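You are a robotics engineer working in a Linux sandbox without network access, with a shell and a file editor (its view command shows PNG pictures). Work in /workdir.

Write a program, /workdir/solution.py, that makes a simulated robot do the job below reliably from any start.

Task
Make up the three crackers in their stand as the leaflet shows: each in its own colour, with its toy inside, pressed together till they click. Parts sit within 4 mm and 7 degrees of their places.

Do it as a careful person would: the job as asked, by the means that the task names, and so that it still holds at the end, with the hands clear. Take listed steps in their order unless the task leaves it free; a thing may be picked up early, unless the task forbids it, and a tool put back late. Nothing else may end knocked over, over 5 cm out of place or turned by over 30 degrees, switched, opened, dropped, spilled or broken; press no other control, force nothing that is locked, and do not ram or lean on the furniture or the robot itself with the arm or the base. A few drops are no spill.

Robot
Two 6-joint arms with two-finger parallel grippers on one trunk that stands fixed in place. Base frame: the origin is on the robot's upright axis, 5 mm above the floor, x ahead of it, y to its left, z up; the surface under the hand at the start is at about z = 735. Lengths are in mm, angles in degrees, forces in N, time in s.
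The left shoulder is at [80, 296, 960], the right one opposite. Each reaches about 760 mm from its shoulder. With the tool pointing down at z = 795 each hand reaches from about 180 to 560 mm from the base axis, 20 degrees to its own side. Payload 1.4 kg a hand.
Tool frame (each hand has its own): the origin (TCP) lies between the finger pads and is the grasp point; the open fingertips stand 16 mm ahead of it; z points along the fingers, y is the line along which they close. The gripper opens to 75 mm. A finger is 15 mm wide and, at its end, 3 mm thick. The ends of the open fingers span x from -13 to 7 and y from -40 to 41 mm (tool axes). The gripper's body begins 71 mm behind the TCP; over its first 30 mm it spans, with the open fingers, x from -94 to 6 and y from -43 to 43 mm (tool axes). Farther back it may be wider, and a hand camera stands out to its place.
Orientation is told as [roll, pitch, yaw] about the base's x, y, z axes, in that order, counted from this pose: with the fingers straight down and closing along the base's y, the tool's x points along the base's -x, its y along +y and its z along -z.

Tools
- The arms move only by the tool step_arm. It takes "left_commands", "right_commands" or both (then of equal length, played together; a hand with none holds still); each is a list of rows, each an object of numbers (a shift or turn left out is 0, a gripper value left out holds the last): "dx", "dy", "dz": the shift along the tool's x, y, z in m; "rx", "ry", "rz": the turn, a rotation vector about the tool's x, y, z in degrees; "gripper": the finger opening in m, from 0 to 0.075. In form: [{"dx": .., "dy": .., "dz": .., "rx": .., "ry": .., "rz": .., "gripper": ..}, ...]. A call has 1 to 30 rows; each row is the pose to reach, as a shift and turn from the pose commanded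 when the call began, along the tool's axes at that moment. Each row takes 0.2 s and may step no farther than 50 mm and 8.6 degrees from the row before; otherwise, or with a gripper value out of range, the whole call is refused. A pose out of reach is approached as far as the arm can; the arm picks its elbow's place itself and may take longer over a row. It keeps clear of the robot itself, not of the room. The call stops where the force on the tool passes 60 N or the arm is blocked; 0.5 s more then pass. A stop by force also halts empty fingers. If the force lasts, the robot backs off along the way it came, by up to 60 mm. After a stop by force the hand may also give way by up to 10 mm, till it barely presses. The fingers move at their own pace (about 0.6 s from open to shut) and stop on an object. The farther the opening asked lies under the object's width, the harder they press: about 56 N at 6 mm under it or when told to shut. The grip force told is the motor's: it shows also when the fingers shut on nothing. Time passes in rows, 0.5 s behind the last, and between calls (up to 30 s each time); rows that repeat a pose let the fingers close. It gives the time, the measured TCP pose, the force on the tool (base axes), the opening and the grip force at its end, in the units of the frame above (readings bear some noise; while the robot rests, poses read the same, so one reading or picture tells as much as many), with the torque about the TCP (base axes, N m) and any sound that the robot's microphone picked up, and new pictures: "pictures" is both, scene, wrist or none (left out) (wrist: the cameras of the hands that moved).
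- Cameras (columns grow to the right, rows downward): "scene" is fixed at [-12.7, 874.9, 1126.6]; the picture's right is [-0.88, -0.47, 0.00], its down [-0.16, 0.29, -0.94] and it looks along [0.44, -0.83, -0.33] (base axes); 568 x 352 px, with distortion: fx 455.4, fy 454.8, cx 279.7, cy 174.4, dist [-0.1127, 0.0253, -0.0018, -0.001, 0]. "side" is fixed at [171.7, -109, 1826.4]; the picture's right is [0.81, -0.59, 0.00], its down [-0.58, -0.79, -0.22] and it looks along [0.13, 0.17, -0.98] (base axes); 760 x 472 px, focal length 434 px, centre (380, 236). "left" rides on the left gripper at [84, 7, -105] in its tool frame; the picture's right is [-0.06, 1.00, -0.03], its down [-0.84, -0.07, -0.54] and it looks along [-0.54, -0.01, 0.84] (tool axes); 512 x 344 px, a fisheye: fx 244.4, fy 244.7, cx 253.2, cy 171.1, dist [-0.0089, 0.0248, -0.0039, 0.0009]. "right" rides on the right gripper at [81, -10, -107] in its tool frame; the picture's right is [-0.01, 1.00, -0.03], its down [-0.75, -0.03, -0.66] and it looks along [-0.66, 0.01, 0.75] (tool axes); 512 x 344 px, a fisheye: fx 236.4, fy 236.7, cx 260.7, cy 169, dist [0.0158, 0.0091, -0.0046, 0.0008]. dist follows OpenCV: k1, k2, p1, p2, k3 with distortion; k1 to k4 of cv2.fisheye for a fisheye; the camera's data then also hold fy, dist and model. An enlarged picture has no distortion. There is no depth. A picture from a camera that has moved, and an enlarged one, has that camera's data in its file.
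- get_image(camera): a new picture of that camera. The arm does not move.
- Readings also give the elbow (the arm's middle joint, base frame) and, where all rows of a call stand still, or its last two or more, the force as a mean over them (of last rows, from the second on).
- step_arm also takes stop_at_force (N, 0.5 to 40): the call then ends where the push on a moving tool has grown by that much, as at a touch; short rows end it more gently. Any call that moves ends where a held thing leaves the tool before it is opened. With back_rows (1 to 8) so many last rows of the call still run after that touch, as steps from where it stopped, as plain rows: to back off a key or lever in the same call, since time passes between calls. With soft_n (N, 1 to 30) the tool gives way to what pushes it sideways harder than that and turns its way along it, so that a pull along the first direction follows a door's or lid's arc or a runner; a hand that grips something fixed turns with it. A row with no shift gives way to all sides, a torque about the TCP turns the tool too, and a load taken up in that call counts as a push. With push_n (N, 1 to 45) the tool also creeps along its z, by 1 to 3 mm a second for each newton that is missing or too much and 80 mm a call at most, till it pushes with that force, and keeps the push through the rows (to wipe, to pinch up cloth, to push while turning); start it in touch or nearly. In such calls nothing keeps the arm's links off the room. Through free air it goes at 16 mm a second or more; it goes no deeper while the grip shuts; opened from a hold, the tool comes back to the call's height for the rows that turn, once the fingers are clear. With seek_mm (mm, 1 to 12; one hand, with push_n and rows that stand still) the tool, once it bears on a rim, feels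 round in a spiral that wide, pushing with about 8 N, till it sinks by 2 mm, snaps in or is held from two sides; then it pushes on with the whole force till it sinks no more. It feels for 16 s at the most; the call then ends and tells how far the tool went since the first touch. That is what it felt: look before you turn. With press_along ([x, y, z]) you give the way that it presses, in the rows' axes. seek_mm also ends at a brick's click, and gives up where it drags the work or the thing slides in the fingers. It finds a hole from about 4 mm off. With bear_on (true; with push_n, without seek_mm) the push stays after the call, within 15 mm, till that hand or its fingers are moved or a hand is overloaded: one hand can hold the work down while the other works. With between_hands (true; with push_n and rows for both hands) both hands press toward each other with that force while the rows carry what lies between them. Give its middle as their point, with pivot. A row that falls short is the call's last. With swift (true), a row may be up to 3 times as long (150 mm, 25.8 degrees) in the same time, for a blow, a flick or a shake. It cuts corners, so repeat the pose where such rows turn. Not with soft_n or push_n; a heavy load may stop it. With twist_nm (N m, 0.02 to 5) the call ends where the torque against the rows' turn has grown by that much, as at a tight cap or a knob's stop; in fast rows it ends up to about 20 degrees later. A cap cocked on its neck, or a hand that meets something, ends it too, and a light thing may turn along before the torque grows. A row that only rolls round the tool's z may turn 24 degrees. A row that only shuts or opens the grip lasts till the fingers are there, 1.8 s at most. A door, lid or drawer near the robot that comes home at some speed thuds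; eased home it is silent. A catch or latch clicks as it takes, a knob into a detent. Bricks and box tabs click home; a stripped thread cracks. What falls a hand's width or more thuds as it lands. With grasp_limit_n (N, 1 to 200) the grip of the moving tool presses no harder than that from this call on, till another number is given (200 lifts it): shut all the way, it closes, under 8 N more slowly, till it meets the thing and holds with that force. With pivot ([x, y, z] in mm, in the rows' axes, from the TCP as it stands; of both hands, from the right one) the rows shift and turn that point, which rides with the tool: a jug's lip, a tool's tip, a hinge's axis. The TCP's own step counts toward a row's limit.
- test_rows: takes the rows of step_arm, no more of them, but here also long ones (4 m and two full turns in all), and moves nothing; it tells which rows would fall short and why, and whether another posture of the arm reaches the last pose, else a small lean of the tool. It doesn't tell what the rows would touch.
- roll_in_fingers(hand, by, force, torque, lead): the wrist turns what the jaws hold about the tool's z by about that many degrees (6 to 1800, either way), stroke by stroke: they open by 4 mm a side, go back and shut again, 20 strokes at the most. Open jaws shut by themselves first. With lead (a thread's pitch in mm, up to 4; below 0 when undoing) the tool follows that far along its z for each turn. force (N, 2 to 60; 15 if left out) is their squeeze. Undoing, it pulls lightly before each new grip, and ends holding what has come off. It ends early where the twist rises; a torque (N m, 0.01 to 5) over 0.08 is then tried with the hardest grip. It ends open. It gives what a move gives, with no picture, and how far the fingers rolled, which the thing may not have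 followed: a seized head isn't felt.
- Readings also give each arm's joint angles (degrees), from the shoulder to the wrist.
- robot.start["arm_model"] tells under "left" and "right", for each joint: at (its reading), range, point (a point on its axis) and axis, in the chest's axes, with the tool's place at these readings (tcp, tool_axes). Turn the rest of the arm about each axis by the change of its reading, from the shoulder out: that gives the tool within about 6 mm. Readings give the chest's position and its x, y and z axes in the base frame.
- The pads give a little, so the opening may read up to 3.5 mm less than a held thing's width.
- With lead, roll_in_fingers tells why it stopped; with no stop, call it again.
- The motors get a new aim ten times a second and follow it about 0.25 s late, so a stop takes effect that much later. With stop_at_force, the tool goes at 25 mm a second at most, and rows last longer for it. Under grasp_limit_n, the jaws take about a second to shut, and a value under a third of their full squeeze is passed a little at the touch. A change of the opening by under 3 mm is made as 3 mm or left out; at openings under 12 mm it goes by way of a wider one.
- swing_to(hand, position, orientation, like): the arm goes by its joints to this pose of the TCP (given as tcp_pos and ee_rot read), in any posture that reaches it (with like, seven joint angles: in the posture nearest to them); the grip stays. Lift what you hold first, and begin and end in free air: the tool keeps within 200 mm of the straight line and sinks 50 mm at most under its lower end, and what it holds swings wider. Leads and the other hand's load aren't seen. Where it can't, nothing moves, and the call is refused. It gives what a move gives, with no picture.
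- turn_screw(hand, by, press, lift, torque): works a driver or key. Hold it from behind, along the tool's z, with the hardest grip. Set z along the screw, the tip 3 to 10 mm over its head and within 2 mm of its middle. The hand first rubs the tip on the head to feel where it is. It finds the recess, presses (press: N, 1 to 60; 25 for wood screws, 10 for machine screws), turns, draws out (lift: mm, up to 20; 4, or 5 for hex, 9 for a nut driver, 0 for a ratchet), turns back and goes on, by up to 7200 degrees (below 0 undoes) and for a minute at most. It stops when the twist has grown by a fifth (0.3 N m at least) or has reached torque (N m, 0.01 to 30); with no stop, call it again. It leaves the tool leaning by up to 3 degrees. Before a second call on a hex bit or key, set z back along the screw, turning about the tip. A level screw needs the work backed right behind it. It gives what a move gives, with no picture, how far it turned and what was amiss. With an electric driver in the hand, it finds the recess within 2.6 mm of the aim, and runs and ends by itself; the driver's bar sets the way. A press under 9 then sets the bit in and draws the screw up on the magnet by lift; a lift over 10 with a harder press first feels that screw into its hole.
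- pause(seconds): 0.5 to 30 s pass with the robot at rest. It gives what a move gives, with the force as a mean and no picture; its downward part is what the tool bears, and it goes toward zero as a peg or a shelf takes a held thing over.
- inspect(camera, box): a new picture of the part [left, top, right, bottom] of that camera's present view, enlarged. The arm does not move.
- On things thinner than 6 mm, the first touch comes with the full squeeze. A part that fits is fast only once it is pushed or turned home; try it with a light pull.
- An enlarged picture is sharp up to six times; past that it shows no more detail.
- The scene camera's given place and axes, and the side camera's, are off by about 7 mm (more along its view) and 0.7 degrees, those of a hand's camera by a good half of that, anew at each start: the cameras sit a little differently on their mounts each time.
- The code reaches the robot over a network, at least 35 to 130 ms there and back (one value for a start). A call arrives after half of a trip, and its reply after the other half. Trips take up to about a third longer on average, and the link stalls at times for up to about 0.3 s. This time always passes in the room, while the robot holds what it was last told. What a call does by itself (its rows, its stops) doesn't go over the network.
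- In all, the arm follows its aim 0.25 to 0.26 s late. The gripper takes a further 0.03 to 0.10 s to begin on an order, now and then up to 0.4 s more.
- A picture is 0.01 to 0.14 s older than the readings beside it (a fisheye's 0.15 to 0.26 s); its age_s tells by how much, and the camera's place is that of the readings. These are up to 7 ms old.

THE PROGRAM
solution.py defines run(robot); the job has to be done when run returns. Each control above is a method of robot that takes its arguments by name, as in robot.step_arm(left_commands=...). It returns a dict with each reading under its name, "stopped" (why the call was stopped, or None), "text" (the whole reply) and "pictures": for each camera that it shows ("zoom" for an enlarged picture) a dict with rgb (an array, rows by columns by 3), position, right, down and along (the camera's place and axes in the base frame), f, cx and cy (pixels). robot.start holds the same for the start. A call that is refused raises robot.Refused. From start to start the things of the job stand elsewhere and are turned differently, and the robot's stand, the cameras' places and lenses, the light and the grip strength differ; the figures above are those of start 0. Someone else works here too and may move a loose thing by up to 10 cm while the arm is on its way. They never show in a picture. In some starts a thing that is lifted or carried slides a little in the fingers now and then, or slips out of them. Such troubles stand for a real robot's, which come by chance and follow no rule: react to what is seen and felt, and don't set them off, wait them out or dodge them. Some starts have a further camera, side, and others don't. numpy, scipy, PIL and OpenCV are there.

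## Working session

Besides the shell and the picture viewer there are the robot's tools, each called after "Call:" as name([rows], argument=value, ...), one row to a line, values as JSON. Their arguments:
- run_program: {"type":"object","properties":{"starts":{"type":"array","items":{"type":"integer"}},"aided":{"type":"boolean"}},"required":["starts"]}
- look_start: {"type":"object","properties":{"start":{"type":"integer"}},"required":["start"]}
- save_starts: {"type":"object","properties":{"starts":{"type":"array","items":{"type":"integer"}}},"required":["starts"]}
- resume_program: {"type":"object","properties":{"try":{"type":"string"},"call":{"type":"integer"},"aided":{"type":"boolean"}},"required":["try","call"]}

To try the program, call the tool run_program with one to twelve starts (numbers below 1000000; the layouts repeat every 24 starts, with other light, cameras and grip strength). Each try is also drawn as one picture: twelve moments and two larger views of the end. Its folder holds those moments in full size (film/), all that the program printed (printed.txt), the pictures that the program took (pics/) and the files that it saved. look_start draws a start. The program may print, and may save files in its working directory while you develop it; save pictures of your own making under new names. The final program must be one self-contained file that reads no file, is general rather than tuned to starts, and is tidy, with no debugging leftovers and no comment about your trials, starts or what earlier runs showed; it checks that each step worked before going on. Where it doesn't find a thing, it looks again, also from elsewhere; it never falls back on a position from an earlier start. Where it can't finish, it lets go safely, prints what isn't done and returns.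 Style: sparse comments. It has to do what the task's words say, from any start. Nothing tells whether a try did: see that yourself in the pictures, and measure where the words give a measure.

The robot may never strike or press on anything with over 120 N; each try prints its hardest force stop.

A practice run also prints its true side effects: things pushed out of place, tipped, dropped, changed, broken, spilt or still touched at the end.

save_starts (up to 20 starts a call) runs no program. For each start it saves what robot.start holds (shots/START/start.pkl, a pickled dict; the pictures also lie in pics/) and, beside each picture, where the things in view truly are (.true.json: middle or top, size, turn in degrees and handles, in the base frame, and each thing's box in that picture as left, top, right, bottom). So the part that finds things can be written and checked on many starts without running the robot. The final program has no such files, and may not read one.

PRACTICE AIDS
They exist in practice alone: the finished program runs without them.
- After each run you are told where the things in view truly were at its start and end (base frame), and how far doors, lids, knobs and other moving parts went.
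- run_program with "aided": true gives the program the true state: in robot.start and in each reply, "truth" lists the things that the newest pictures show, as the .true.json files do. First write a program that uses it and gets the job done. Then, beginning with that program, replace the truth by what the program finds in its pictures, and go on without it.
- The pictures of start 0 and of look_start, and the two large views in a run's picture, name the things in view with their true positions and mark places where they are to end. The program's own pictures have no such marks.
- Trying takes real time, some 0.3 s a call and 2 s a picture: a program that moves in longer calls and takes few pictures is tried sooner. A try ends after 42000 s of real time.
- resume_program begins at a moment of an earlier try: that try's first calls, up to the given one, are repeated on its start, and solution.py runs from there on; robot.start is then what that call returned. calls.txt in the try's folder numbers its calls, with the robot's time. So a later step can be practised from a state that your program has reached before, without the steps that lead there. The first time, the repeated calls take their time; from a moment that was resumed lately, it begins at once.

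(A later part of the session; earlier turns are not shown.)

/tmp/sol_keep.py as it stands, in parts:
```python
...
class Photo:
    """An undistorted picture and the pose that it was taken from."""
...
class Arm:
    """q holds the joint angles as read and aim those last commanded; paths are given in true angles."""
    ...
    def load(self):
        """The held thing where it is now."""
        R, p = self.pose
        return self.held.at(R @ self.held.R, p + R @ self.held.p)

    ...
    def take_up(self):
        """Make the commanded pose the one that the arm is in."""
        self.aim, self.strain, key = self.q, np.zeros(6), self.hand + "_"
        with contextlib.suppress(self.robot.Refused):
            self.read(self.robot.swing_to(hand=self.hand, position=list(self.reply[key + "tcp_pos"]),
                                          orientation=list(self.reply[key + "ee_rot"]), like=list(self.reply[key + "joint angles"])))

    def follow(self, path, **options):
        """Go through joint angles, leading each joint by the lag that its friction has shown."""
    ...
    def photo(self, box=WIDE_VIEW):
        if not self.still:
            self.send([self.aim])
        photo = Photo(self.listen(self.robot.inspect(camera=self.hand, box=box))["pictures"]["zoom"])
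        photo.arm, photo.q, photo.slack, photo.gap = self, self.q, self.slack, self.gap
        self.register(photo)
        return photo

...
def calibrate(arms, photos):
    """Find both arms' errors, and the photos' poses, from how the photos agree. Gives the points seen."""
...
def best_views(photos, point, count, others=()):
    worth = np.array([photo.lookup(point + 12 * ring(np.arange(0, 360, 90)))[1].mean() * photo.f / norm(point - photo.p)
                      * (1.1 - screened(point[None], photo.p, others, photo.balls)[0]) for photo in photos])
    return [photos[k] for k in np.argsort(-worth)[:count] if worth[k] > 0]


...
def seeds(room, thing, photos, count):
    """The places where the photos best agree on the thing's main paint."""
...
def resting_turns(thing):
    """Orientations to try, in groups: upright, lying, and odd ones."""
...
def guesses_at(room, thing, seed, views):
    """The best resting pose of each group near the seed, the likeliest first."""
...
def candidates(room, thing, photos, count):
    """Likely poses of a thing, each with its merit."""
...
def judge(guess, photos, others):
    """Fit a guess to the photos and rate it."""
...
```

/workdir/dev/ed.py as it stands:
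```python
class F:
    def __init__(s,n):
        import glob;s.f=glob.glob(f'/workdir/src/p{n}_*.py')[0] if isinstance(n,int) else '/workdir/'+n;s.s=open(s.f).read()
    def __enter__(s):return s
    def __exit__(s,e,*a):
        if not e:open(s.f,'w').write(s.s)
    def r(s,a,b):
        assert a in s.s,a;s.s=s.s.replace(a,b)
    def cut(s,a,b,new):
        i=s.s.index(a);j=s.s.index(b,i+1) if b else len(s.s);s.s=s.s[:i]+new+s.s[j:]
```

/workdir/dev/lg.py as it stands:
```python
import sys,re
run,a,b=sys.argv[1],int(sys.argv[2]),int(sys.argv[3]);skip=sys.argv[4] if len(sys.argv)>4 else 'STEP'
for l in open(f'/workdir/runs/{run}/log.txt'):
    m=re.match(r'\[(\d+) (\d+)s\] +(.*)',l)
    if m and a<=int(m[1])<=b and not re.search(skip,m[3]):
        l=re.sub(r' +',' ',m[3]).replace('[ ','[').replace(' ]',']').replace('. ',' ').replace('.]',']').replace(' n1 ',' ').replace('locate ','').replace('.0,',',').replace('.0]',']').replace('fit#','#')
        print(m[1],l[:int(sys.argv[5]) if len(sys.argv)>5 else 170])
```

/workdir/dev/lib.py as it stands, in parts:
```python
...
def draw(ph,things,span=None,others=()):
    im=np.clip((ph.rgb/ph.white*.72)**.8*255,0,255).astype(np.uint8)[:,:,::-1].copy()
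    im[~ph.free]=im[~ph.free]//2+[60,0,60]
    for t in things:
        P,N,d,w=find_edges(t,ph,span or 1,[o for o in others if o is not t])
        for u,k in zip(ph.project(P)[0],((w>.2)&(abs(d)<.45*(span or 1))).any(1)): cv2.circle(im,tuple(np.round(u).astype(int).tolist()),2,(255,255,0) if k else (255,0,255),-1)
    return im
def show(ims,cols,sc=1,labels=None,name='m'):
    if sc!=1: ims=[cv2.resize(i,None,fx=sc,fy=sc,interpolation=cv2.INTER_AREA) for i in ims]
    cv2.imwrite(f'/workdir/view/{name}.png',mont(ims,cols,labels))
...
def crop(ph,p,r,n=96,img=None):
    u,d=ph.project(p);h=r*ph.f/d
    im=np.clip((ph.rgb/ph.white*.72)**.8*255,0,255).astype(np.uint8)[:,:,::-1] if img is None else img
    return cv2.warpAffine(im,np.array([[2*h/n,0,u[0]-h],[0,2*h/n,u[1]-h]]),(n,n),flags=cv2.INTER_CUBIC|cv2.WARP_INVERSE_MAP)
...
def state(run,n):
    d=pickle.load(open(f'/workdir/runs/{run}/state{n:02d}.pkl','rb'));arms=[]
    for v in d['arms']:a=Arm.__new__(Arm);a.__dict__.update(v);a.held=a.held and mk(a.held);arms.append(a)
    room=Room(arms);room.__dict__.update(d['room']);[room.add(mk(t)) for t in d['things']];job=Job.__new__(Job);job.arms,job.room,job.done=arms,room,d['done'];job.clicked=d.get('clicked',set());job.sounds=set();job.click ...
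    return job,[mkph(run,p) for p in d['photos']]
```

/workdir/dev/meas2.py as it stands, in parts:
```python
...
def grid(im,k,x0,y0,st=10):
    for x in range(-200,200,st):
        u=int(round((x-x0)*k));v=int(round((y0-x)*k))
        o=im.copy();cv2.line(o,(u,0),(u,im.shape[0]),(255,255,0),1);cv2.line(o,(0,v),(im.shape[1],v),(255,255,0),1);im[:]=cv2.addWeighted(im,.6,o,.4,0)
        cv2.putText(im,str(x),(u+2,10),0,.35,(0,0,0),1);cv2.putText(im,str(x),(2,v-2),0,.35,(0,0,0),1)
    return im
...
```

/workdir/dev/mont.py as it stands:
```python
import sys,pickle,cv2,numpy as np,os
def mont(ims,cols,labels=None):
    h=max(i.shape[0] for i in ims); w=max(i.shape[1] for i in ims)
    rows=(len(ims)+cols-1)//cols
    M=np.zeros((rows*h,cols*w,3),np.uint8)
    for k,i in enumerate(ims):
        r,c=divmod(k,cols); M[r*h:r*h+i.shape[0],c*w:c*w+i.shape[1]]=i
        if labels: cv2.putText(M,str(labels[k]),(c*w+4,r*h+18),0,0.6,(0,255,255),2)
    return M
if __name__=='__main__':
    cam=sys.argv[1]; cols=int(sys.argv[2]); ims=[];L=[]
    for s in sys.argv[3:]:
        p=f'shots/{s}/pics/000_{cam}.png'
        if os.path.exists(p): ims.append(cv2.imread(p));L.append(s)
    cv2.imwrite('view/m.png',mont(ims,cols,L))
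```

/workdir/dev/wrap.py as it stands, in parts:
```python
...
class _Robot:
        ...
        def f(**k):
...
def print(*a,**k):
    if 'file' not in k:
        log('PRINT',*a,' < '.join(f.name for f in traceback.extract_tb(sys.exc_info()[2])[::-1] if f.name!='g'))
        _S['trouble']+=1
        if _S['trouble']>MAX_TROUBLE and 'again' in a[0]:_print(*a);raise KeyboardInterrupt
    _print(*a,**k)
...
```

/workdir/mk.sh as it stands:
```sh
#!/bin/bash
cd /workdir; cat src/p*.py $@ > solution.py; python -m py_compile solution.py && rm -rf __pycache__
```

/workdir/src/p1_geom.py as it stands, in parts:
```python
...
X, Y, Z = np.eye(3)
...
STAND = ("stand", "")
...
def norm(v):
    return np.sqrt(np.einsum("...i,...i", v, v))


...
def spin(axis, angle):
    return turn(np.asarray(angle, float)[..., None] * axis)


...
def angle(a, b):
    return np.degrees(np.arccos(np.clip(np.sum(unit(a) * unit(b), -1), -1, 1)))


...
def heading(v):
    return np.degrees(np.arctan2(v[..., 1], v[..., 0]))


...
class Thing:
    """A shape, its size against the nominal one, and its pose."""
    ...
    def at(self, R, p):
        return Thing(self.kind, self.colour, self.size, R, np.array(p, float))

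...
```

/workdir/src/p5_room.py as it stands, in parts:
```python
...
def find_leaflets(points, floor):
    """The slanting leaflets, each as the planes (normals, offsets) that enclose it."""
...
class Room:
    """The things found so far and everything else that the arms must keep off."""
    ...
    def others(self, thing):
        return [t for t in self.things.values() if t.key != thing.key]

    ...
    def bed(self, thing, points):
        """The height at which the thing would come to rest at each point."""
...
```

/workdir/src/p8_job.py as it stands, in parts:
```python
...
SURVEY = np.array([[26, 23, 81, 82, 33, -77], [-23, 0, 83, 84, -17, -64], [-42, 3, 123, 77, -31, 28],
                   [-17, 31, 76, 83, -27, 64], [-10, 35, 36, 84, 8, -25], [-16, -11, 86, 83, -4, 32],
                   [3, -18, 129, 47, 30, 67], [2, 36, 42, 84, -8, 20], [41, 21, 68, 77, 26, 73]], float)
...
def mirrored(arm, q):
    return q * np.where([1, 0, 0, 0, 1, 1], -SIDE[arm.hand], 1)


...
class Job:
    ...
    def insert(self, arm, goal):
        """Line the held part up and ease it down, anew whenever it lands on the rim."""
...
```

```bash
cd /workdir && cat > dev/x6.py <<'E'

import pickle
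def run(robot):
    job=Job(robot);photos=[]
    for arm in job.arms:arm.take_up()
    for q, arm in itertools.product(SURVEY, job.arms):
        arm.follow(mirrored(arm, q), opening=75);photos.append(arm.photo())
    pickle.dump(([{k:v for k,v in vars(a).items() if k not in('robot','reply')} for a in job.arms],[{k:(v.hand if k=='arm' else v) for k,v in vars(p).items()} for p in photos]),open('survey.pkl','wb'))
E
cat >> dev/lib.py <<'E'
def survey(run):
    A,P=pickle.load(open(f'/workdir/runs/{run}/survey.pkl','rb'));arms=[];photos=[]
    for v in A:a=Arm.__new__(Arm);a.__dict__.update(v);arms.append(a)
    for v in P:p=Photo.__new__(Photo);p.__dict__.update(v);p.arm=arms[v['arm']=='right'];photos.append(p)
    return arms,photos
E
./mk.sh dev/x6.py; cat src/p4_calib.py
```

```text
# ---------------------------------------------------------------- calibration

def find_features(photo):
    """Rays and codes of the corners in a photo, as it is and as it would look from straight above."""
    sift, rays, codes = cv2.SIFT_create(1500, contrastThreshold=.012), [], []
    grey, clear = cv2.cvtColor(photo.rgb, cv2.COLOR_RGB2GRAY), cv2.erode(photo.free.astype(np.uint8), np.ones((21, 21)))
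    K = np.array([[photo.f, 0, photo.centre[0]], [0, photo.f, photo.centre[1]], [0, 0, 1]])
    for warp, size in (np.eye(3), grey.shape[::-1]), (K @ photo.R.T @ np.c_[Y, X, [130, -750, 755] - photo.p], (1500, 700)):
        image, mask = (cv2.warpPerspective(a, warp, size, flags=cv2.INTER_LINEAR | cv2.WARP_INVERSE_MAP, borderMode=border)
                       for a, border in ((grey, cv2.BORDER_REPLICATE), (clear, cv2.BORDER_CONSTANT)))
        keys, code = sift.detectAndCompute(image, cv2.erode(mask, np.ones((9, 9))))
        if keys:
            v = np.array([key.pt + (1.25,) for key in keys]) @ warp.T - warp.sum(1) / 4
            rays.append(photo.rays(v[:, :2] / v[:, 2:])[v[:, 2] > 0])
            codes.append(np.sqrt(code / code.sum(1)[:, None])[v[:, 2] > 0])
    return np.vstack(rays + [np.zeros((0, 3))]), np.vstack(codes + [np.zeros((0, 128), np.float32)])


def track_features(photos, features, tolerance):
    """Points seen in several photos. Gives them and, per sighting, the photo, the point and the ray."""
    (rays, codes), links = zip(*features), [np.zeros((2, 0), int)]
    first, directions = np.cumsum([0] + [len(r) for r in rays]), [np.float32(r @ p.R.T) for r, p in zip(rays, photos)]
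    for i, j in itertools.combinations(np.flatnonzero(np.diff(first) > 20), 2):
        base = unit(photos[j].p - photos[i].p)
        possible = abs(unit(np.cross(base, directions[i])) @ directions[j].T) < np.radians(tolerance)
        alike = codes[i] @ codes[j].T * (possible & ((directions[i] @ base)[:, None] > directions[j] @ base))
        b, best, mutual = alike.argmax(1), alike.max(1), alike.max(0)
        alike[np.arange(len(b)), b] = 0
        a = np.flatnonzero((1 - best < np.minimum(.5 * (1 - alike.max(1)), .06)) & (mutual[b] == best))
        links.append(np.array([a + first[i], b[a] + first[j]]))
    links, rays, directions = np.hstack(links), np.vstack(rays), np.vstack(directions)
    view = np.repeat(np.arange(len(photos)), np.diff(first))
    track = connected_components(sparse.coo_matrix((np.ones(links.shape[1]), links), (len(rays),) * 2), False)[1]
    eyes, points, sightings = np.array([photo.p for photo in photos])[view], [], []
    for label in np.flatnonzero(np.bincount(track) >= 2):
        k = np.flatnonzero(track == label)
        k = k[np.unique(view[k], return_index=True)[1]]
        across = np.eye(3) - directions[k, :, None] * directions[k, None, :]
        if np.linalg.eigvalsh(across.sum(0))[0] > .005:
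            point = np.linalg.solve(across.sum(0), apply(across, eyes[k]).sum(0))
            if angle(point - eyes[k], directions[k]).max() < tolerance and norm(point - eyes[k]).min() > 100:
                sightings += [(i, len(points)) for i in k]
                points.append(point)
    if len(points) < 30:
        raise Trouble("the cameras show too little to find the arms' errors")
    k, point = np.array(sightings).T
    return np.array(points), view[k], point, rays[k]


def find_fingertips(photos):
    """The open fingertips in the tool frame, and the rays along which these photos of one hand show them."""
    photo, (R, p) = photos[0], photos[0].arm.bracket()
    bright = np.sort([shot.rgb.max(2) for shot in photos], axis=0)[-2:].mean(0).astype(np.float32)
    fine = cv2.resize(bright, None, fx=4, fy=4, interpolation=cv2.INTER_CUBIC)
    tips, pixels = np.array([[5.5, side * (photo.gap / 2 + 1.6), 15.3] for side in (-1, 1)]), []
    for v in (tips - p) @ R:
        corner = ((v[:2] / v[2] * photo.f + photo.centre) * 4).astype(int) - 120
        patch = fine[corner[1]:corner[1] + 240, corner[0]:corner[0] + 240]
        dark, ground = np.percentile(patch, 1), np.median(patch)
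        for _ in range(2):
            labels = ndimage.label(patch < (dark + ground) / 2)[0]
            cells = np.argwhere(labels == np.bincount(labels[-1], minlength=2)[1:].argmax() + 1)
            if len(cells) < 100 or cells[0, 0] < 16:
                return tips[:0], tips[:0]
            row, column = cells[0, 0], cells[cells[:, 0] < cells[0, 0] + 8, 1].mean()
            ground = patch[row - 12, int(column)]
        pixels.append((corner + [column + .5, row]) / 4 - .5)
    return tips, photo.rays(np.array(pixels))


def calibrate(arms, photos):
    """Find both arms' errors, and the photos' poses, from how the photos agree. Gives the points seen."""
    features = [find_features(photo) for photo in photos]
    owner = np.array([arms.index(photo.arm) for photo in photos])
    tips = [find_fingertips([photo for photo in photos if photo.arm is arm]) for arm in arms]
    spread = np.r_[np.tile(ERROR_SPREAD.ravel(), 2), np.tile(np.repeat([.06, .3], 3), len(photos))]
    x, count = np.zeros(len(spread)), ERROR_SPREAD.size

    def model(x):
        errors, shakes = USUAL_ERRORS + x[:2 * count].reshape(2, -1, 6), x[2 * count:].reshape(-1, 6)
        R, p = map(np.array, zip(*(photo.arm.camera(true_joints(photo.arm.hand, photo.q, photo.slack, errors[k]), errors[k])
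                                   for k, photo in zip(owner, photos))))
        misses = []
        for arm, error, (places, seen) in zip(arms, errors, tips):
            bracket_R, bracket_p = arm.bracket(error)
            misses.append(500 * (unit(places - bracket_p) @ bracket_R - seen).ravel())
        return turn(shakes[:, :3]) @ R, p + shakes[:, 3:], misses, errors

    for k in range(22):
        R, p, misses, _ = model(x)
        if k in (0, 10, 16):
            for photo, pose in zip(photos, zip(R, p)):
                photo.R, photo.p = pose
            points, view, point, rays = track_features(photos, features, {0: 12, 10: 1.5, 16: .5}[k])
            trials = [model(x + .01 * np.r_[step, step, np.zeros(6 * len(photos))]) for step in np.eye(count)]
            pose_J = np.stack([np.c_[turn_of(t[0] @ inverse(R)), t[1] - p] * 100 for t in trials], 2)
            pose_J = np.concatenate([pose_J, np.tile(np.eye(6), (len(photos), 1, 1))], 2)
            tip_J = sparse.block_diag([np.stack([(t[2][i] - misses[i]) * 100 for t in trials], 1) for i in (0, 1)]).tocsr()
            tip_J.resize(tip_J.shape[0], len(x) + points.size)
        offset, seen = points[point] - p[view], apply(R[view], rays)
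        along = unit(offset)
        miss = 340 * (along - seen)
        weight = (1 + (norm(miss) / max(.6, 25 * .65 ** k)) ** 2) ** -.5
        point_J = (np.eye(3) - along[:, :, None] * along[:, None]) / norm(offset)[:, None, None]
        turn_J = np.radians(inverse(np.cross(seen[:, None], np.eye(3))))
        blocks = np.concatenate([np.concatenate([turn_J, -point_J], 2) @ pose_J[view], point_J], 2)
        columns = np.c_[owner[view, None] * count + np.arange(count), 2 * count + view[:, None] * 6 + np.arange(6),
                        len(x) + point[:, None] * 3 + np.arange(3)]
        J = sparse.csr_matrix(((340 * blocks * weight[:, None, None]).ravel(), np.repeat(columns, 3, 0).ravel(),
                               np.arange(3 * len(view) + 1) * columns.shape[1]), (3 * len(view), tip_J.shape[1]))
        J, residual = sparse.vstack([J, tip_J], "csr"), np.concatenate([(miss * weight[:, None]).ravel(), *misses])
        A, B = J[:, :len(x)], J[:, len(x):]
        own = (B.T @ B + 1e-5 * sparse.eye(points.size)).tobsr((3, 3))
        own.data, shared, pull = np.linalg.inv(own.data), (B.T @ A).toarray(), B.T @ residual
        change = np.linalg.solve((A.T @ A).toarray() + np.diag(spread ** -2.) - shared.T @ (own @ shared),
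                                 A.T @ residual + x / spread ** 2 - shared.T @ (own @ pull))
        x, points = x - change, points - (own @ (pull - shared @ change)).reshape(-1, 3)
    if np.median(norm(miss)) > 2:
        raise Trouble("the photos do not agree on the arms' errors")
    R, p, _, errors = model(x)
    for arm, error in zip(arms, errors):
        arm.errors, arm.white = error, find_white([photo for photo in photos if photo.arm is arm])
    for k, photo in enumerate(photos):
        photo.arm.register(photo)
        photo.R, photo.p = R[k], p[k]
    scatter = 1 - norm(np.stack([np.bincount(point, a) for a in along.T], 1)) / np.bincount(point)
    return points[(ndimage.maximum(norm(miss), point, np.arange(len(points))) < 2) & (scatter > .01)]
```

Call:
run_program(starts=[66], aided=true)

```text
start 66: the program ran to its end; ended at 69 s after 56 calls; force stops 0; side effects: none; picture: runs/021_start66/film.png
truly, at the start (base frame, mm): cracker stand middle [565.0, -52.0, 752.0], turned -92.0 degrees; red cracker foot middle [515.0, 146.0, 776.0], turned -46.0 degrees; wooden die middle [491.0, -291.0, 752.0], turned 133.0 degrees; green cracker foot middle [649.0, -16.0, 776.0], turned 150.0 degrees; little brass bell middle [549.0, -300.0, 756.0], turned -150.0 degrees; blue cracker foot middle [427.0, -129.0, 776.0], turned -118.0 degrees; toy toadstool middle [491.0, -431.0, 747.0], turned 27.0 degrees; red cracker tube middle [374.0, 171.0, 764.0], turned -43.0 degrees; red cracker crown middle [416.0, -334.0, 765.0], turned -150.0 degrees; green cracker tube middle [564.0, 215.0, 764.0], turned -109.0 degrees; green cracker crown middle [560.0, -213.0, 765.0], turned 88.0 degrees; blue cracker tube middle [423.0, -57.0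, 764.0], turned 42.0 degrees; blue cracker crown middle [603.0, -447.0, 756.0], turned -30.0 degrees; cracker board middle [518.0, -52.0, 737.0], turned -89.0 degrees
truly, at the end (base frame, mm): cracker stand middle [565.0, -52.0, 752.0], turned -92.0 degrees; red cracker foot middle [515.0, 146.0, 776.0], turned -46.0 degrees; wooden die middle [491.0, -291.0, 752.0], turned 133.0 degrees; green cracker foot middle [649.0, -16.0, 776.0], turned 150.0 degrees; little brass bell middle [549.0, -300.0, 756.0], turned -150.0 degrees; blue cracker foot middle [427.0, -129.0, 776.0], turned -118.0 degrees; toy toadstool middle [491.0, -431.0, 747.0], turned 27.0 degrees; red cracker tube middle [374.0, 171.0, 764.0], turned -43.0 degrees; red cracker crown middle [416.0, -334.0, 765.0], turned -150.0 degrees; green cracker tube middle [564.0, 215.0, 764.0], turned -109.0 degrees; green cracker crown middle [560.0, -213.0, 765.0], turned 88.0 degrees; blue cracker tube middle [423.0, -57.0, 764.0], turned 42.0 degrees; blue cracker crown middle [603.0, -447.0, 756.0], turned -30.0 degrees; brass candle cup middle [655.0, -559.0, 758.0], turned -88.0 degrees; brass candle cup middle [657.0, -648.0, 758.0], turned -88.0 degrees; brass candle cup middle [730.0, -557.0, 758.0], turned -88.0 degrees
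```

```bash
cd /workdir && ./mk.sh dev/wrap.py; cd dev && cat > /tmp/a.py <<'E'
import sys;sys.path.insert(0,'/workdir/dev')
from lib import *
arms,P=survey('021_start66');pts=calibrate(arms,P);print(len(pts),arms[0].errors,arms[0].white,arms[1].white,np.histogram(pts[:,2],np.arange(720,800,5))[0])
pickle.dump((arms,P,pts),open('/tmp/s66.pkl','wb'))
room=Room(arms);room.leaflets=find_leaflets(pts,room.floor);print(room.leaflets)
t=Thing(*STAND);print(seeds(room,t,P,10))
C=candidates(room,t,P,4)
for c in C:print(c.p,heading(c.R[:,0]),c.size,c.support,c.merit)
tr=t.at(spin(Z,-92),[565,-52,752]);tr.size=1.03;j=judge(tr,P,[]);print('true',j.p,j.size,j.support,j.merit)
show([draw(p,[j]) for p in best_views(P,j.p,6)],3,.8)
E
python /tmp/a.py
```

```text
1099 [[ 0.14  0.8   0.12 -0.    1.71 -0.65]
 [ 0.    0.04  0.03  0.37  0.49  0.  ]
 [ 0.15  0.    0.    0.11  0.12  0.  ]
 [ 0.07 -0.03 -0.04 -3.59  2.68  5.35]
 [ 0.06 -1.36  0.   -0.99  1.32 -0.58]] [220.15 217.61 210.24] [212.19 217.83 214.38] [  8   6  25  43  35  29  22  41 134  40  30  37  60  83  14]
[(array([[-0.86, -0.06,  0.5 ],
       [ 0.07, -1.  ,  0.  ],
       [-0.07,  1.  , -0.  ],
       [ 0.  ,  0.  ,  1.  ]]), array([-264.33,  366.19,   62.43, 1018.  ])), (array([[-0.87, -0.01,  0.5 ],
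       [ 0.01, -1.  ,  0.  ],
       [-0.01,  1.  , -0.  ],
       [ 0.  ,  0.  ,  1.  ]]), array([-421.58, 1046.18, -388.03, 1018.  ]))]
[[ 255.  500.  768.]
 [ 435.  610.  768.]
 [ 205.  425.  768.]
 [ 255.  -20.  768.]
 [ 380.  590.  768.]
 [ 235.  -80.  768.]
 [ 185.   15.  768.]
 [ 265. -535.  768.]
 [ 275. -365.  768.]
 [ 185. -410.  768.]]
[412.   570.61 743.62] 2.634182065084984 1.0295328216037445 0.23404255319148937 0.01682074665094798
[416.63 570.67 734.02] -176.91659817721091 0.9607824666579178 0.19162640901771336 0.011789102804214208
[ 311.67 -337.69  767.81] 159.059858076712 0.996479894817033 0.12332301341589268 0.009586091633716489
[275.3  -36.99 772.24] 5.546994077195145 0.9466806836072047 0.17870544090056284 0.005587597050916074
true [560.21 -56.26 750.44] 1.0596713266183513 0.8513030148185999 0.545153381748433
```

View /workdir/view/m.png

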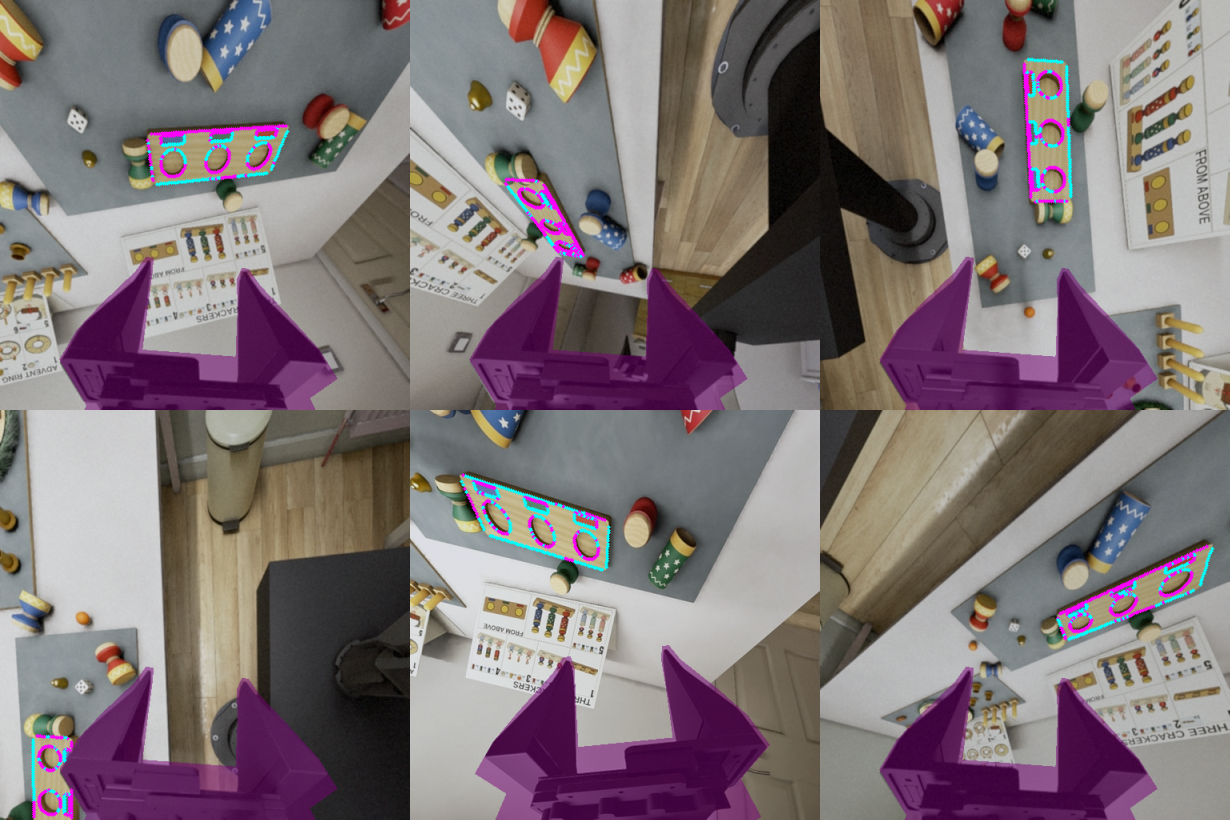

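```bash
cd /workdir/dev && cat > /tmp/e.py <<'E'
import sys;sys.path.insert(0,'/workdir/dev')
from ed import F
with F(6) as f:
    f.r("""    share = ndimage.gaussian_filter(share, .5 * width) - (thing.kind == "toy") * ndimage.gaussian_filter(share, 1.5 * width)
""","""    share, around = (ndimage.gaussian_filter(share, k * width) for k in (.5, 1.5))
    share -= around * (thing.kind in ("toy", "stand"))
""")
E
python /tmp/e.py; cat > /tmp/a.py <<'E'
import sys;sys.path.insert(0,'/workdir/dev')
from lib import *
arms,P,pts=pickle.load(open('/tmp/s66.pkl','rb'))
room=Room(arms);room.leaflets=find_leaflets(pts,room.floor);t=Thing(*STAND)
print(66,norm(seeds(room,t,P,30)[:,:2]-[560,-56]).astype(int))
for run in sorted(glob.glob('/workdir/runs/0[12][70]_start*/state01.pkl')):
    run=run.split('/')[-2];job,P=state(run,1);room=job.room;s=room.things.pop(STAND);room.mat=None;room.floor=750.
    print(run,np.flatnonzero(norm(seeds(room,t,P,30)[:,:2]-s.p[:2])<60))
E
python /tmp/a.py
```

```text
66 [ 96  99   5 725 402 283 326 516 478 561 291 329 286 379 180 548 609 504 628 603 308 593 604 646 414 721 184 518 134 468]
017_start34 []
017_start36 []
017_start49 []
017_start53 []
017_start54 []
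017_start57 []
017_start59 []
020_start53 []
020_start57 []
020_start61 [1]
020_start62 []
020_start63 []
020_start64 [2]
020_start65 []
020_start67 []
020_start68 []
020_start69 []
020_start70 []
```

```bash
cd /workdir/dev && cat > /tmp/e.py <<'E'
import sys;sys.path.insert(0,'/workdir/dev')
from ed import F
with F(6) as f:
    f.r("""    share -= around * (thing.kind in ("toy", "stand"))
""","""    share -= around * (thing.kind in ("toy", "stand"))
    if thing.kind == "stand":
        share = ndimage.gaussian_filter(np.maximum(share, 0), 1.4 * width)
""")
E
python /tmp/e.py; sed -i 's/    print(run,.*/    d=norm(seeds(room,t,P,30)[:,:2]-s.p[:2]);print(run[-2:],len(d),d.argmin(),int(d.min()),end=" | ")/' /tmp/a.py; python /tmp/a.py; python lg.py 020_start53 100 360 'judge|locate|lower' 420 | cut -c1-420 | grep -v "sight\|ease\|STEP\|final" | head -50
```

```text
66 [ 41 305 588 588 543 632 434 726]
34 9 0 12 | 36 12 0 12 | 49 10 0 10 | 53 12 0 5 | 54 12 0 40 | 57 10 0 9 | 59 10 0 7 | 53 12 0 5 | 57 10 0 9 | 61 12 0 27 | 62 9 0 14 | 63 12 0 9 | 64 14 0 23 | 65 9 0 4 | 67 9 0 21 | 68 11 0 6 | 69 11 0 3 | 70 10 0 10 | 103 #15 grasp blue foot s1.00 d[0.1 -0.4 -0.8] a0.3 tilt0.2
107 grasped True gap 43.0 of 44.1 [0.3 -0.2 0.7]
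110 #16 feel blue foot s0.93 d[0.2 -0.1 -0.6] a0.2 tilt0.2
116 #17 feel blue foot s0.97 d[0.2 0.1 -0.2] a0.1 tilt0.1
121 TEXT stopped in row 1 (right hand): the held thing left the tool; the commanded pose is now the measured one
121 STOPPED stopped in row 1 (right hand): the held thing left the tool; the commanded pose is now the measured one
132 TEXT left hand out of reach, approached as far as the arm can: row 12 (row 12: joint 4 at its end (1 is at the shoulder); short by 8.0 mm and 3.0 degrees)
132 RESYNC left [-5.7 -3.7 1.4 -1.2 -5.9 3.6] [-17 3 81.5 87.3 -10.9 -66] ['travel', 'survey', 'work', 'run', 'run', '<module>']
185 SEARCH state5
185 THINGS stand [505 -74 767] t0 m0.00 | red foot [345 -109 789] t0 m0.73 | red tube [330 28 776] t100 m0.65 | blue tube [493 246 779] t89 m0.63 | green tube [481 92 779] t90 m0.57 | green foot [668 268 782] t2 m0.50 | green crown [473 -293 779] t90 m0.37 | blue crown [495 -430 779] t91 m0.31 | die [538 -317 767] t2 m0.57 | bell [319 -255 770] t4 m0.72 | toadstool [387 -282 770] t1 m0.55 | red crown [420 -379 778] t
188 #22 grasp red foot s0.98 d[1 0.3 -0.1] a0.6 tilt0.2
192 grasped True gap 42.8 of 44.1 [1.1 -1.5 0]
195 #23 feel red foot s0.93 d[-0.2 -0.2 0.4] a0.1 tilt0.4
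201 #24 feel red foot s0.89 d[0.4 -0.3 -0.2] a0.2 tilt0.4
208 #29 feel red foot s0.92 d[-0.3 0.2 0.1] a0.1 tilt0.1
219 #34 feel red foot s0.93 d[-0.3 0.2 0.1] a0.0 tilt0.2
227 #39 feel red foot s0.94 d[0.1 -0 -0] a0.1 tilt0.1
231 #44 feel red foot s0.94 d[0.3 -0.2 -0] a0.2 tilt0.1
236 CHECK red foot True clicked False TRUE [-0.4 -0.4 -0.4] tilt 0 base [509, -69, 766] 0
241 #53 grasp green foot s0.90 d[1 -0.3 -1] a1.7 tilt0.2
247 grasped True gap 43.0 of 44.1 [1.4 0.1 -0.3]
250 #54 feel green foot s0.93 d[0.2 -0.3 1] a0.6 tilt0.8
256 #55 feel green foot s0.82 d[0.3 -0.3 -0.2] a0.3 tilt0.4
266 #60 feel green foot s0.85 d[-0.5 0.4 -0] a0.8 tilt1.7
277 #65 feel green foot s0.80 d[0.2 -0.1 0.2] a0.3 tilt0.6
283 #70 feel green foot s0.79 d[0.1 -0.2 0] a0.5 tilt0.6
287 #75 feel green foot s0.86 d[0 0.1 0] a0.8 tilt0.6
291 #80 feel green foot s0.81 d[0.2 -0.2 -0] a0.1 tilt0.2
296 CHECK green foot True clicked False TRUE [0.1 -0.3 -0.4] tilt 0 base [509, -69, 766] 0
298 PRINT Looking again: a foot is nowhere to be seen step < work
354 SEARCH state9
354 THINGS stand [505 -74 767] t0 m0.00 | red tube [329 28 777] t100 m0.68 | blue tube [493 245 779] t89 m0.63 | green tube [481 92 779] t90 m0.55 | green crown [473 -293 778] t91 m0.36 | blue crown [495 -430 779] t91 m0.30 | die [538 -317 767] t2 m0.56 | bell [319 -255 770] t2 m0.70 | toadstool [387 -282 770] t2 m0.53 | red crown [420 -379 778] t91 m0.46 | blue foot [514 -164 798] t97 m0.17 size 0.979 floor 757.5 do
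357 #89 grasp blue foot s0.34 d[3.4 4.7 -0.3] a8.1 tilt96.7
357 PRINT Looking again: the blue foot is not where it was grasp < step < work
```

```bash
cd /workdir/dev && grep SEARCH ../runs/020_start53/log.txt; cat > /tmp/a.py <<'E'
import sys;sys.path.insert(0,'/workdir/dev')
from lib import *
job,P=state('020_start53',11);room=job.room;t=Thing('foot','blue',room.size);print(len(P),seeds(room,t,P,16))
C=candidates(room,t,P,7)
for c in C:print(c.p,angle(c.axis,Z),c.support,c.merit)
p=np.array([555,-160,788.]);V=best_views(P,p,8,room.others(t))
show([crop(v,p,80,240) for v in V],4,1)
E
python /tmp/a.py
```

```text
[56 71s] SEARCH state1
[185 318s] SEARCH state5
[354 563s] SEARCH state9
[452 731s] SEARCH state11
[550 902s] SEARCH state13
[651 1077s] SEARCH state15
[745 1234s] SEARCH state17
30 [[ 540.   -165.    802.05]
 [ 495.    190.    782.47]
 [ 465.    260.    782.47]
 [ 475.   -415.    782.47]
 [ 515.   -430.    782.47]
 [ 855.      5.    773.47]
 [ 480.   -465.    773.81]]
[ 495.36 -430.04  776.89] 88.93654807110413 0.5652173913043478 0.30257297628834706
[496.18 248.94 779.88] 89.47381205950506 0.49504950495049505 0.276712042627855
[ 495.16 -430.51  776.01] 89.58708805608016 0.4375 0.23672380903402937
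[500.28 246.92 770.06] 120.58445584404753 0.378125 0.13991580070246626
[ 548.16 -152.66  786.89] 100.13685197078664 0.19023136246786632 0.12292340186283494
[ 495.51 -429.    775.93] 92.20545753326563 0.22318840579710145 0.10898498402566362
[ 534.16 -172.96  812.94] 136.12946092577357 0.1800865800865801 0.06656898051365198
[ 489.22 -431.15  795.57] 136.58297314432048 0.1888745148771022 0.057391841093521224
[491.5  192.37 780.92] 93.13847738050558 0.14965986394557823 0.04718470274509973
[ 483.66 -440.89  791.27] 126.88806389748423 0.13962264150943396 0.03576786228136287
[501.81 201.33 791.28] 140.2352184160861 0.16524216524216523 0.026352061390272064
[ 483.39 -446.44  780.97] 63.56687028931797 0.07079646017699115 0.011442250008341951
```

View /workdir/view/m.png

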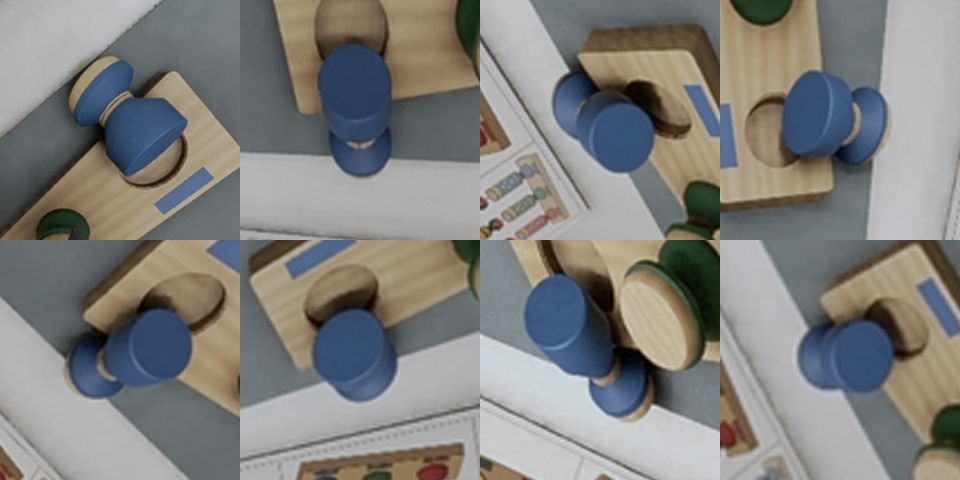

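```bash
cd /workdir/dev && cat > /tmp/e.py <<'E'
import sys;sys.path.insert(0,'/workdir/dev')
from ed import F
with F(6) as f:
    f.r("def resting_turns(thing):","def resting_turns(thing, fine):")
    f.r("""    odd = [spin(Z, np.arange(0, 360, 45)) @ spin(X, lean) for lean in (45, 130)] + [spin(X, [180])]
    return [spin(X, [0]), spin(Z, np.arange(0, 360, 20)) @ spin(X, thing.lying), np.vstack(odd)]
""","""    groups = [spin(X, [0]), spin(Z, np.arange(0, 360, 20)) @ spin(X, thing.lying)]
    for leans in ((25, 50, 70), (110, 130, 155)) if fine else ((45, 130),):
        groups.append(np.vstack([spin(Z, np.arange(0, 360, 24 if fine else 45)) @ spin(X, lean) for lean in leans] + [spin(X, [180])]))
    return groups
""")
    f.r("def guesses_at(room, thing, seed, views):","def guesses_at(room, thing, seed, views, fine=False):")
    f.r("for turns in resting_turns(thing):","for k, turns in enumerate(resting_turns(thing, fine)):")
    f.r("""            places = seed + grid
            places[:, 2] = room.bed(thing, places) + trial.stature + grid[:, 2]
""","""            places, contacts = seed + grid, trial.surface - seed if k > 1 else -trial.stature * Z[None]
            places[:, 2] = (room.bed(thing, places[:, None] + contacts) - contacts[:, 2]).max(1) + grid[:, 2]
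""")
    f.r("guesses_at(room, thing, seed, views) for seed","guesses_at(room, thing, seed, views, count > 4) for seed")
E
python /tmp/e.py; time python /tmp/a.py | tail -n +8 | head -8;  grep "fit#\|THINGS\|SEARCH" ../runs/020_start62/log.txt | head -24 | cut -c1-130
```

```text
[ 495.36 -430.04  776.89] 88.93654807110413 0.5652173913043478 0.30257297628834706
[496.4  248.6  779.92] 89.42587668229696 0.5063291139240507 0.2938488752027788
[496.18 248.94 779.88] 89.47381205950506 0.49504950495049505 0.276712042627855
[ 495.31 -430.25  776.94] 89.80690602269797 0.4648648648648649 0.2501666157288864
[498.69 246.83 772.63] 106.5047163354936 0.5208333333333334 0.2389689976937941
[ 495.16 -430.51  776.01] 89.58708805608016 0.4375 0.23672380903402937
[ 495.78 -429.34  778.04] 89.70665340256895 0.46408839779005523 0.23589941552936858
[ 515.59 -162.49  809.3 ] 61.99486530368712 0.3008695652173913 0.1476994407411813
[56 71s] SEARCH state1
[63 113s]    fit#0 judge die n2 s1.00 d[ 0.7 -0.6 -0.3] a3.3 tilt0.2
[63 113s]    fit#1 judge die n2 s1.00 d[-0. -0. -0.] a0.1 tilt0.3
[63 113s]    fit#2 judge die n2 s0.94 d[ 0.7 -0.5 -0. ] a7.2 tilt0.2
[63 113s]    fit#3 judge die n2 s1.00 d[-0.  -0.  -0.1] a0.2 tilt0.3
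[69 124s]    fit#4 judge bell n2 s0.89 d[ 0.1 -0.4  0.4] a1.2 tilt0.1
[69 124s]    fit#5 judge bell n2 s0.90 d[ 0.1 -0.4  0.3] a0.1 tilt0.1
[69 124s]    fit#6 judge bell n2 s0.30 d[0.5 1.8 1.5] a14.0 tilt86.0
[69 124s]    fit#7 judge bell n2 s0.34 d[-2.   1.4  2. ] a10.7 tilt124.6
[75 136s]    fit#8 judge toadstool n2 s0.50 d[ 0.8 -0.4  0.9] a3.3 tilt0.4
[75 136s]    fit#9 judge toadstool n2 s0.23 d[10.5 -5.6 -8.2] a6.9 tilt71.7
[75 136s]    fit#10 judge toadstool n2 s0.24 d[-5.6  6.3  3.5] a12.8 tilt117.8
[75 136s]    fit#11 judge toadstool n2 s0.49 d[ 0.8 -0.5  0.2] a0.3 tilt0.3
[81 144s]    fit#12 judge toadstool n2 s0.15 d[-1.8  6.1 -1.3] a2.0 tilt73.1
[81 144s]    fit#13 judge toadstool n2 s0.23 d[ 2.9 -3.2  2.2] a5.9 tilt79.0
[81 144s]    fit#14 judge toadstool n2 s0.23 d[-3.1 -4.7  0.7] a18.1 tilt140.4
[81 144s]    fit#15 judge toadstool n2 s0.30 d[ -0.1   0.  -13.7] a14.5 tilt14.5
[82 150s] THINGS stand [ 483. -138.  759.] t1 m0.60 | red foot [351. -28. 781.] t0 m0.60 | red tube [577. 233. 770.] t90 m0.45 | b
[85 164s]    fit#16 grasp green tube n1 s0.72 d[11.9  4.9  1.5] a3.7 tilt89.2
[89 181s]    fit#17 grasp green tube n1 s0.71 d[-0.5 -1.   0.4] a0.2 tilt89.3
[100 195s]    fit#18 feel green tube n1 s0.81 d[2.3 1.3 0.7] a0.6 tilt89.6
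[103 199s]    fit#19 feel green tube n1 s0.80 d[-0.1  0.   0.1] a0.0 tilt89.7
[113 227s]    fit#20 grasp red foot n1 s1.00 d[ 0.6 -0.7 -0.3] a0.3 tilt0.2
[122 239s]    fit#21 feel red foot n1 s0.95 d[ 0.5  0.6 -0.1] a0.1 tilt0.0
real	0m11.322s
user	0m11.026s
sys	0m0.359s
```

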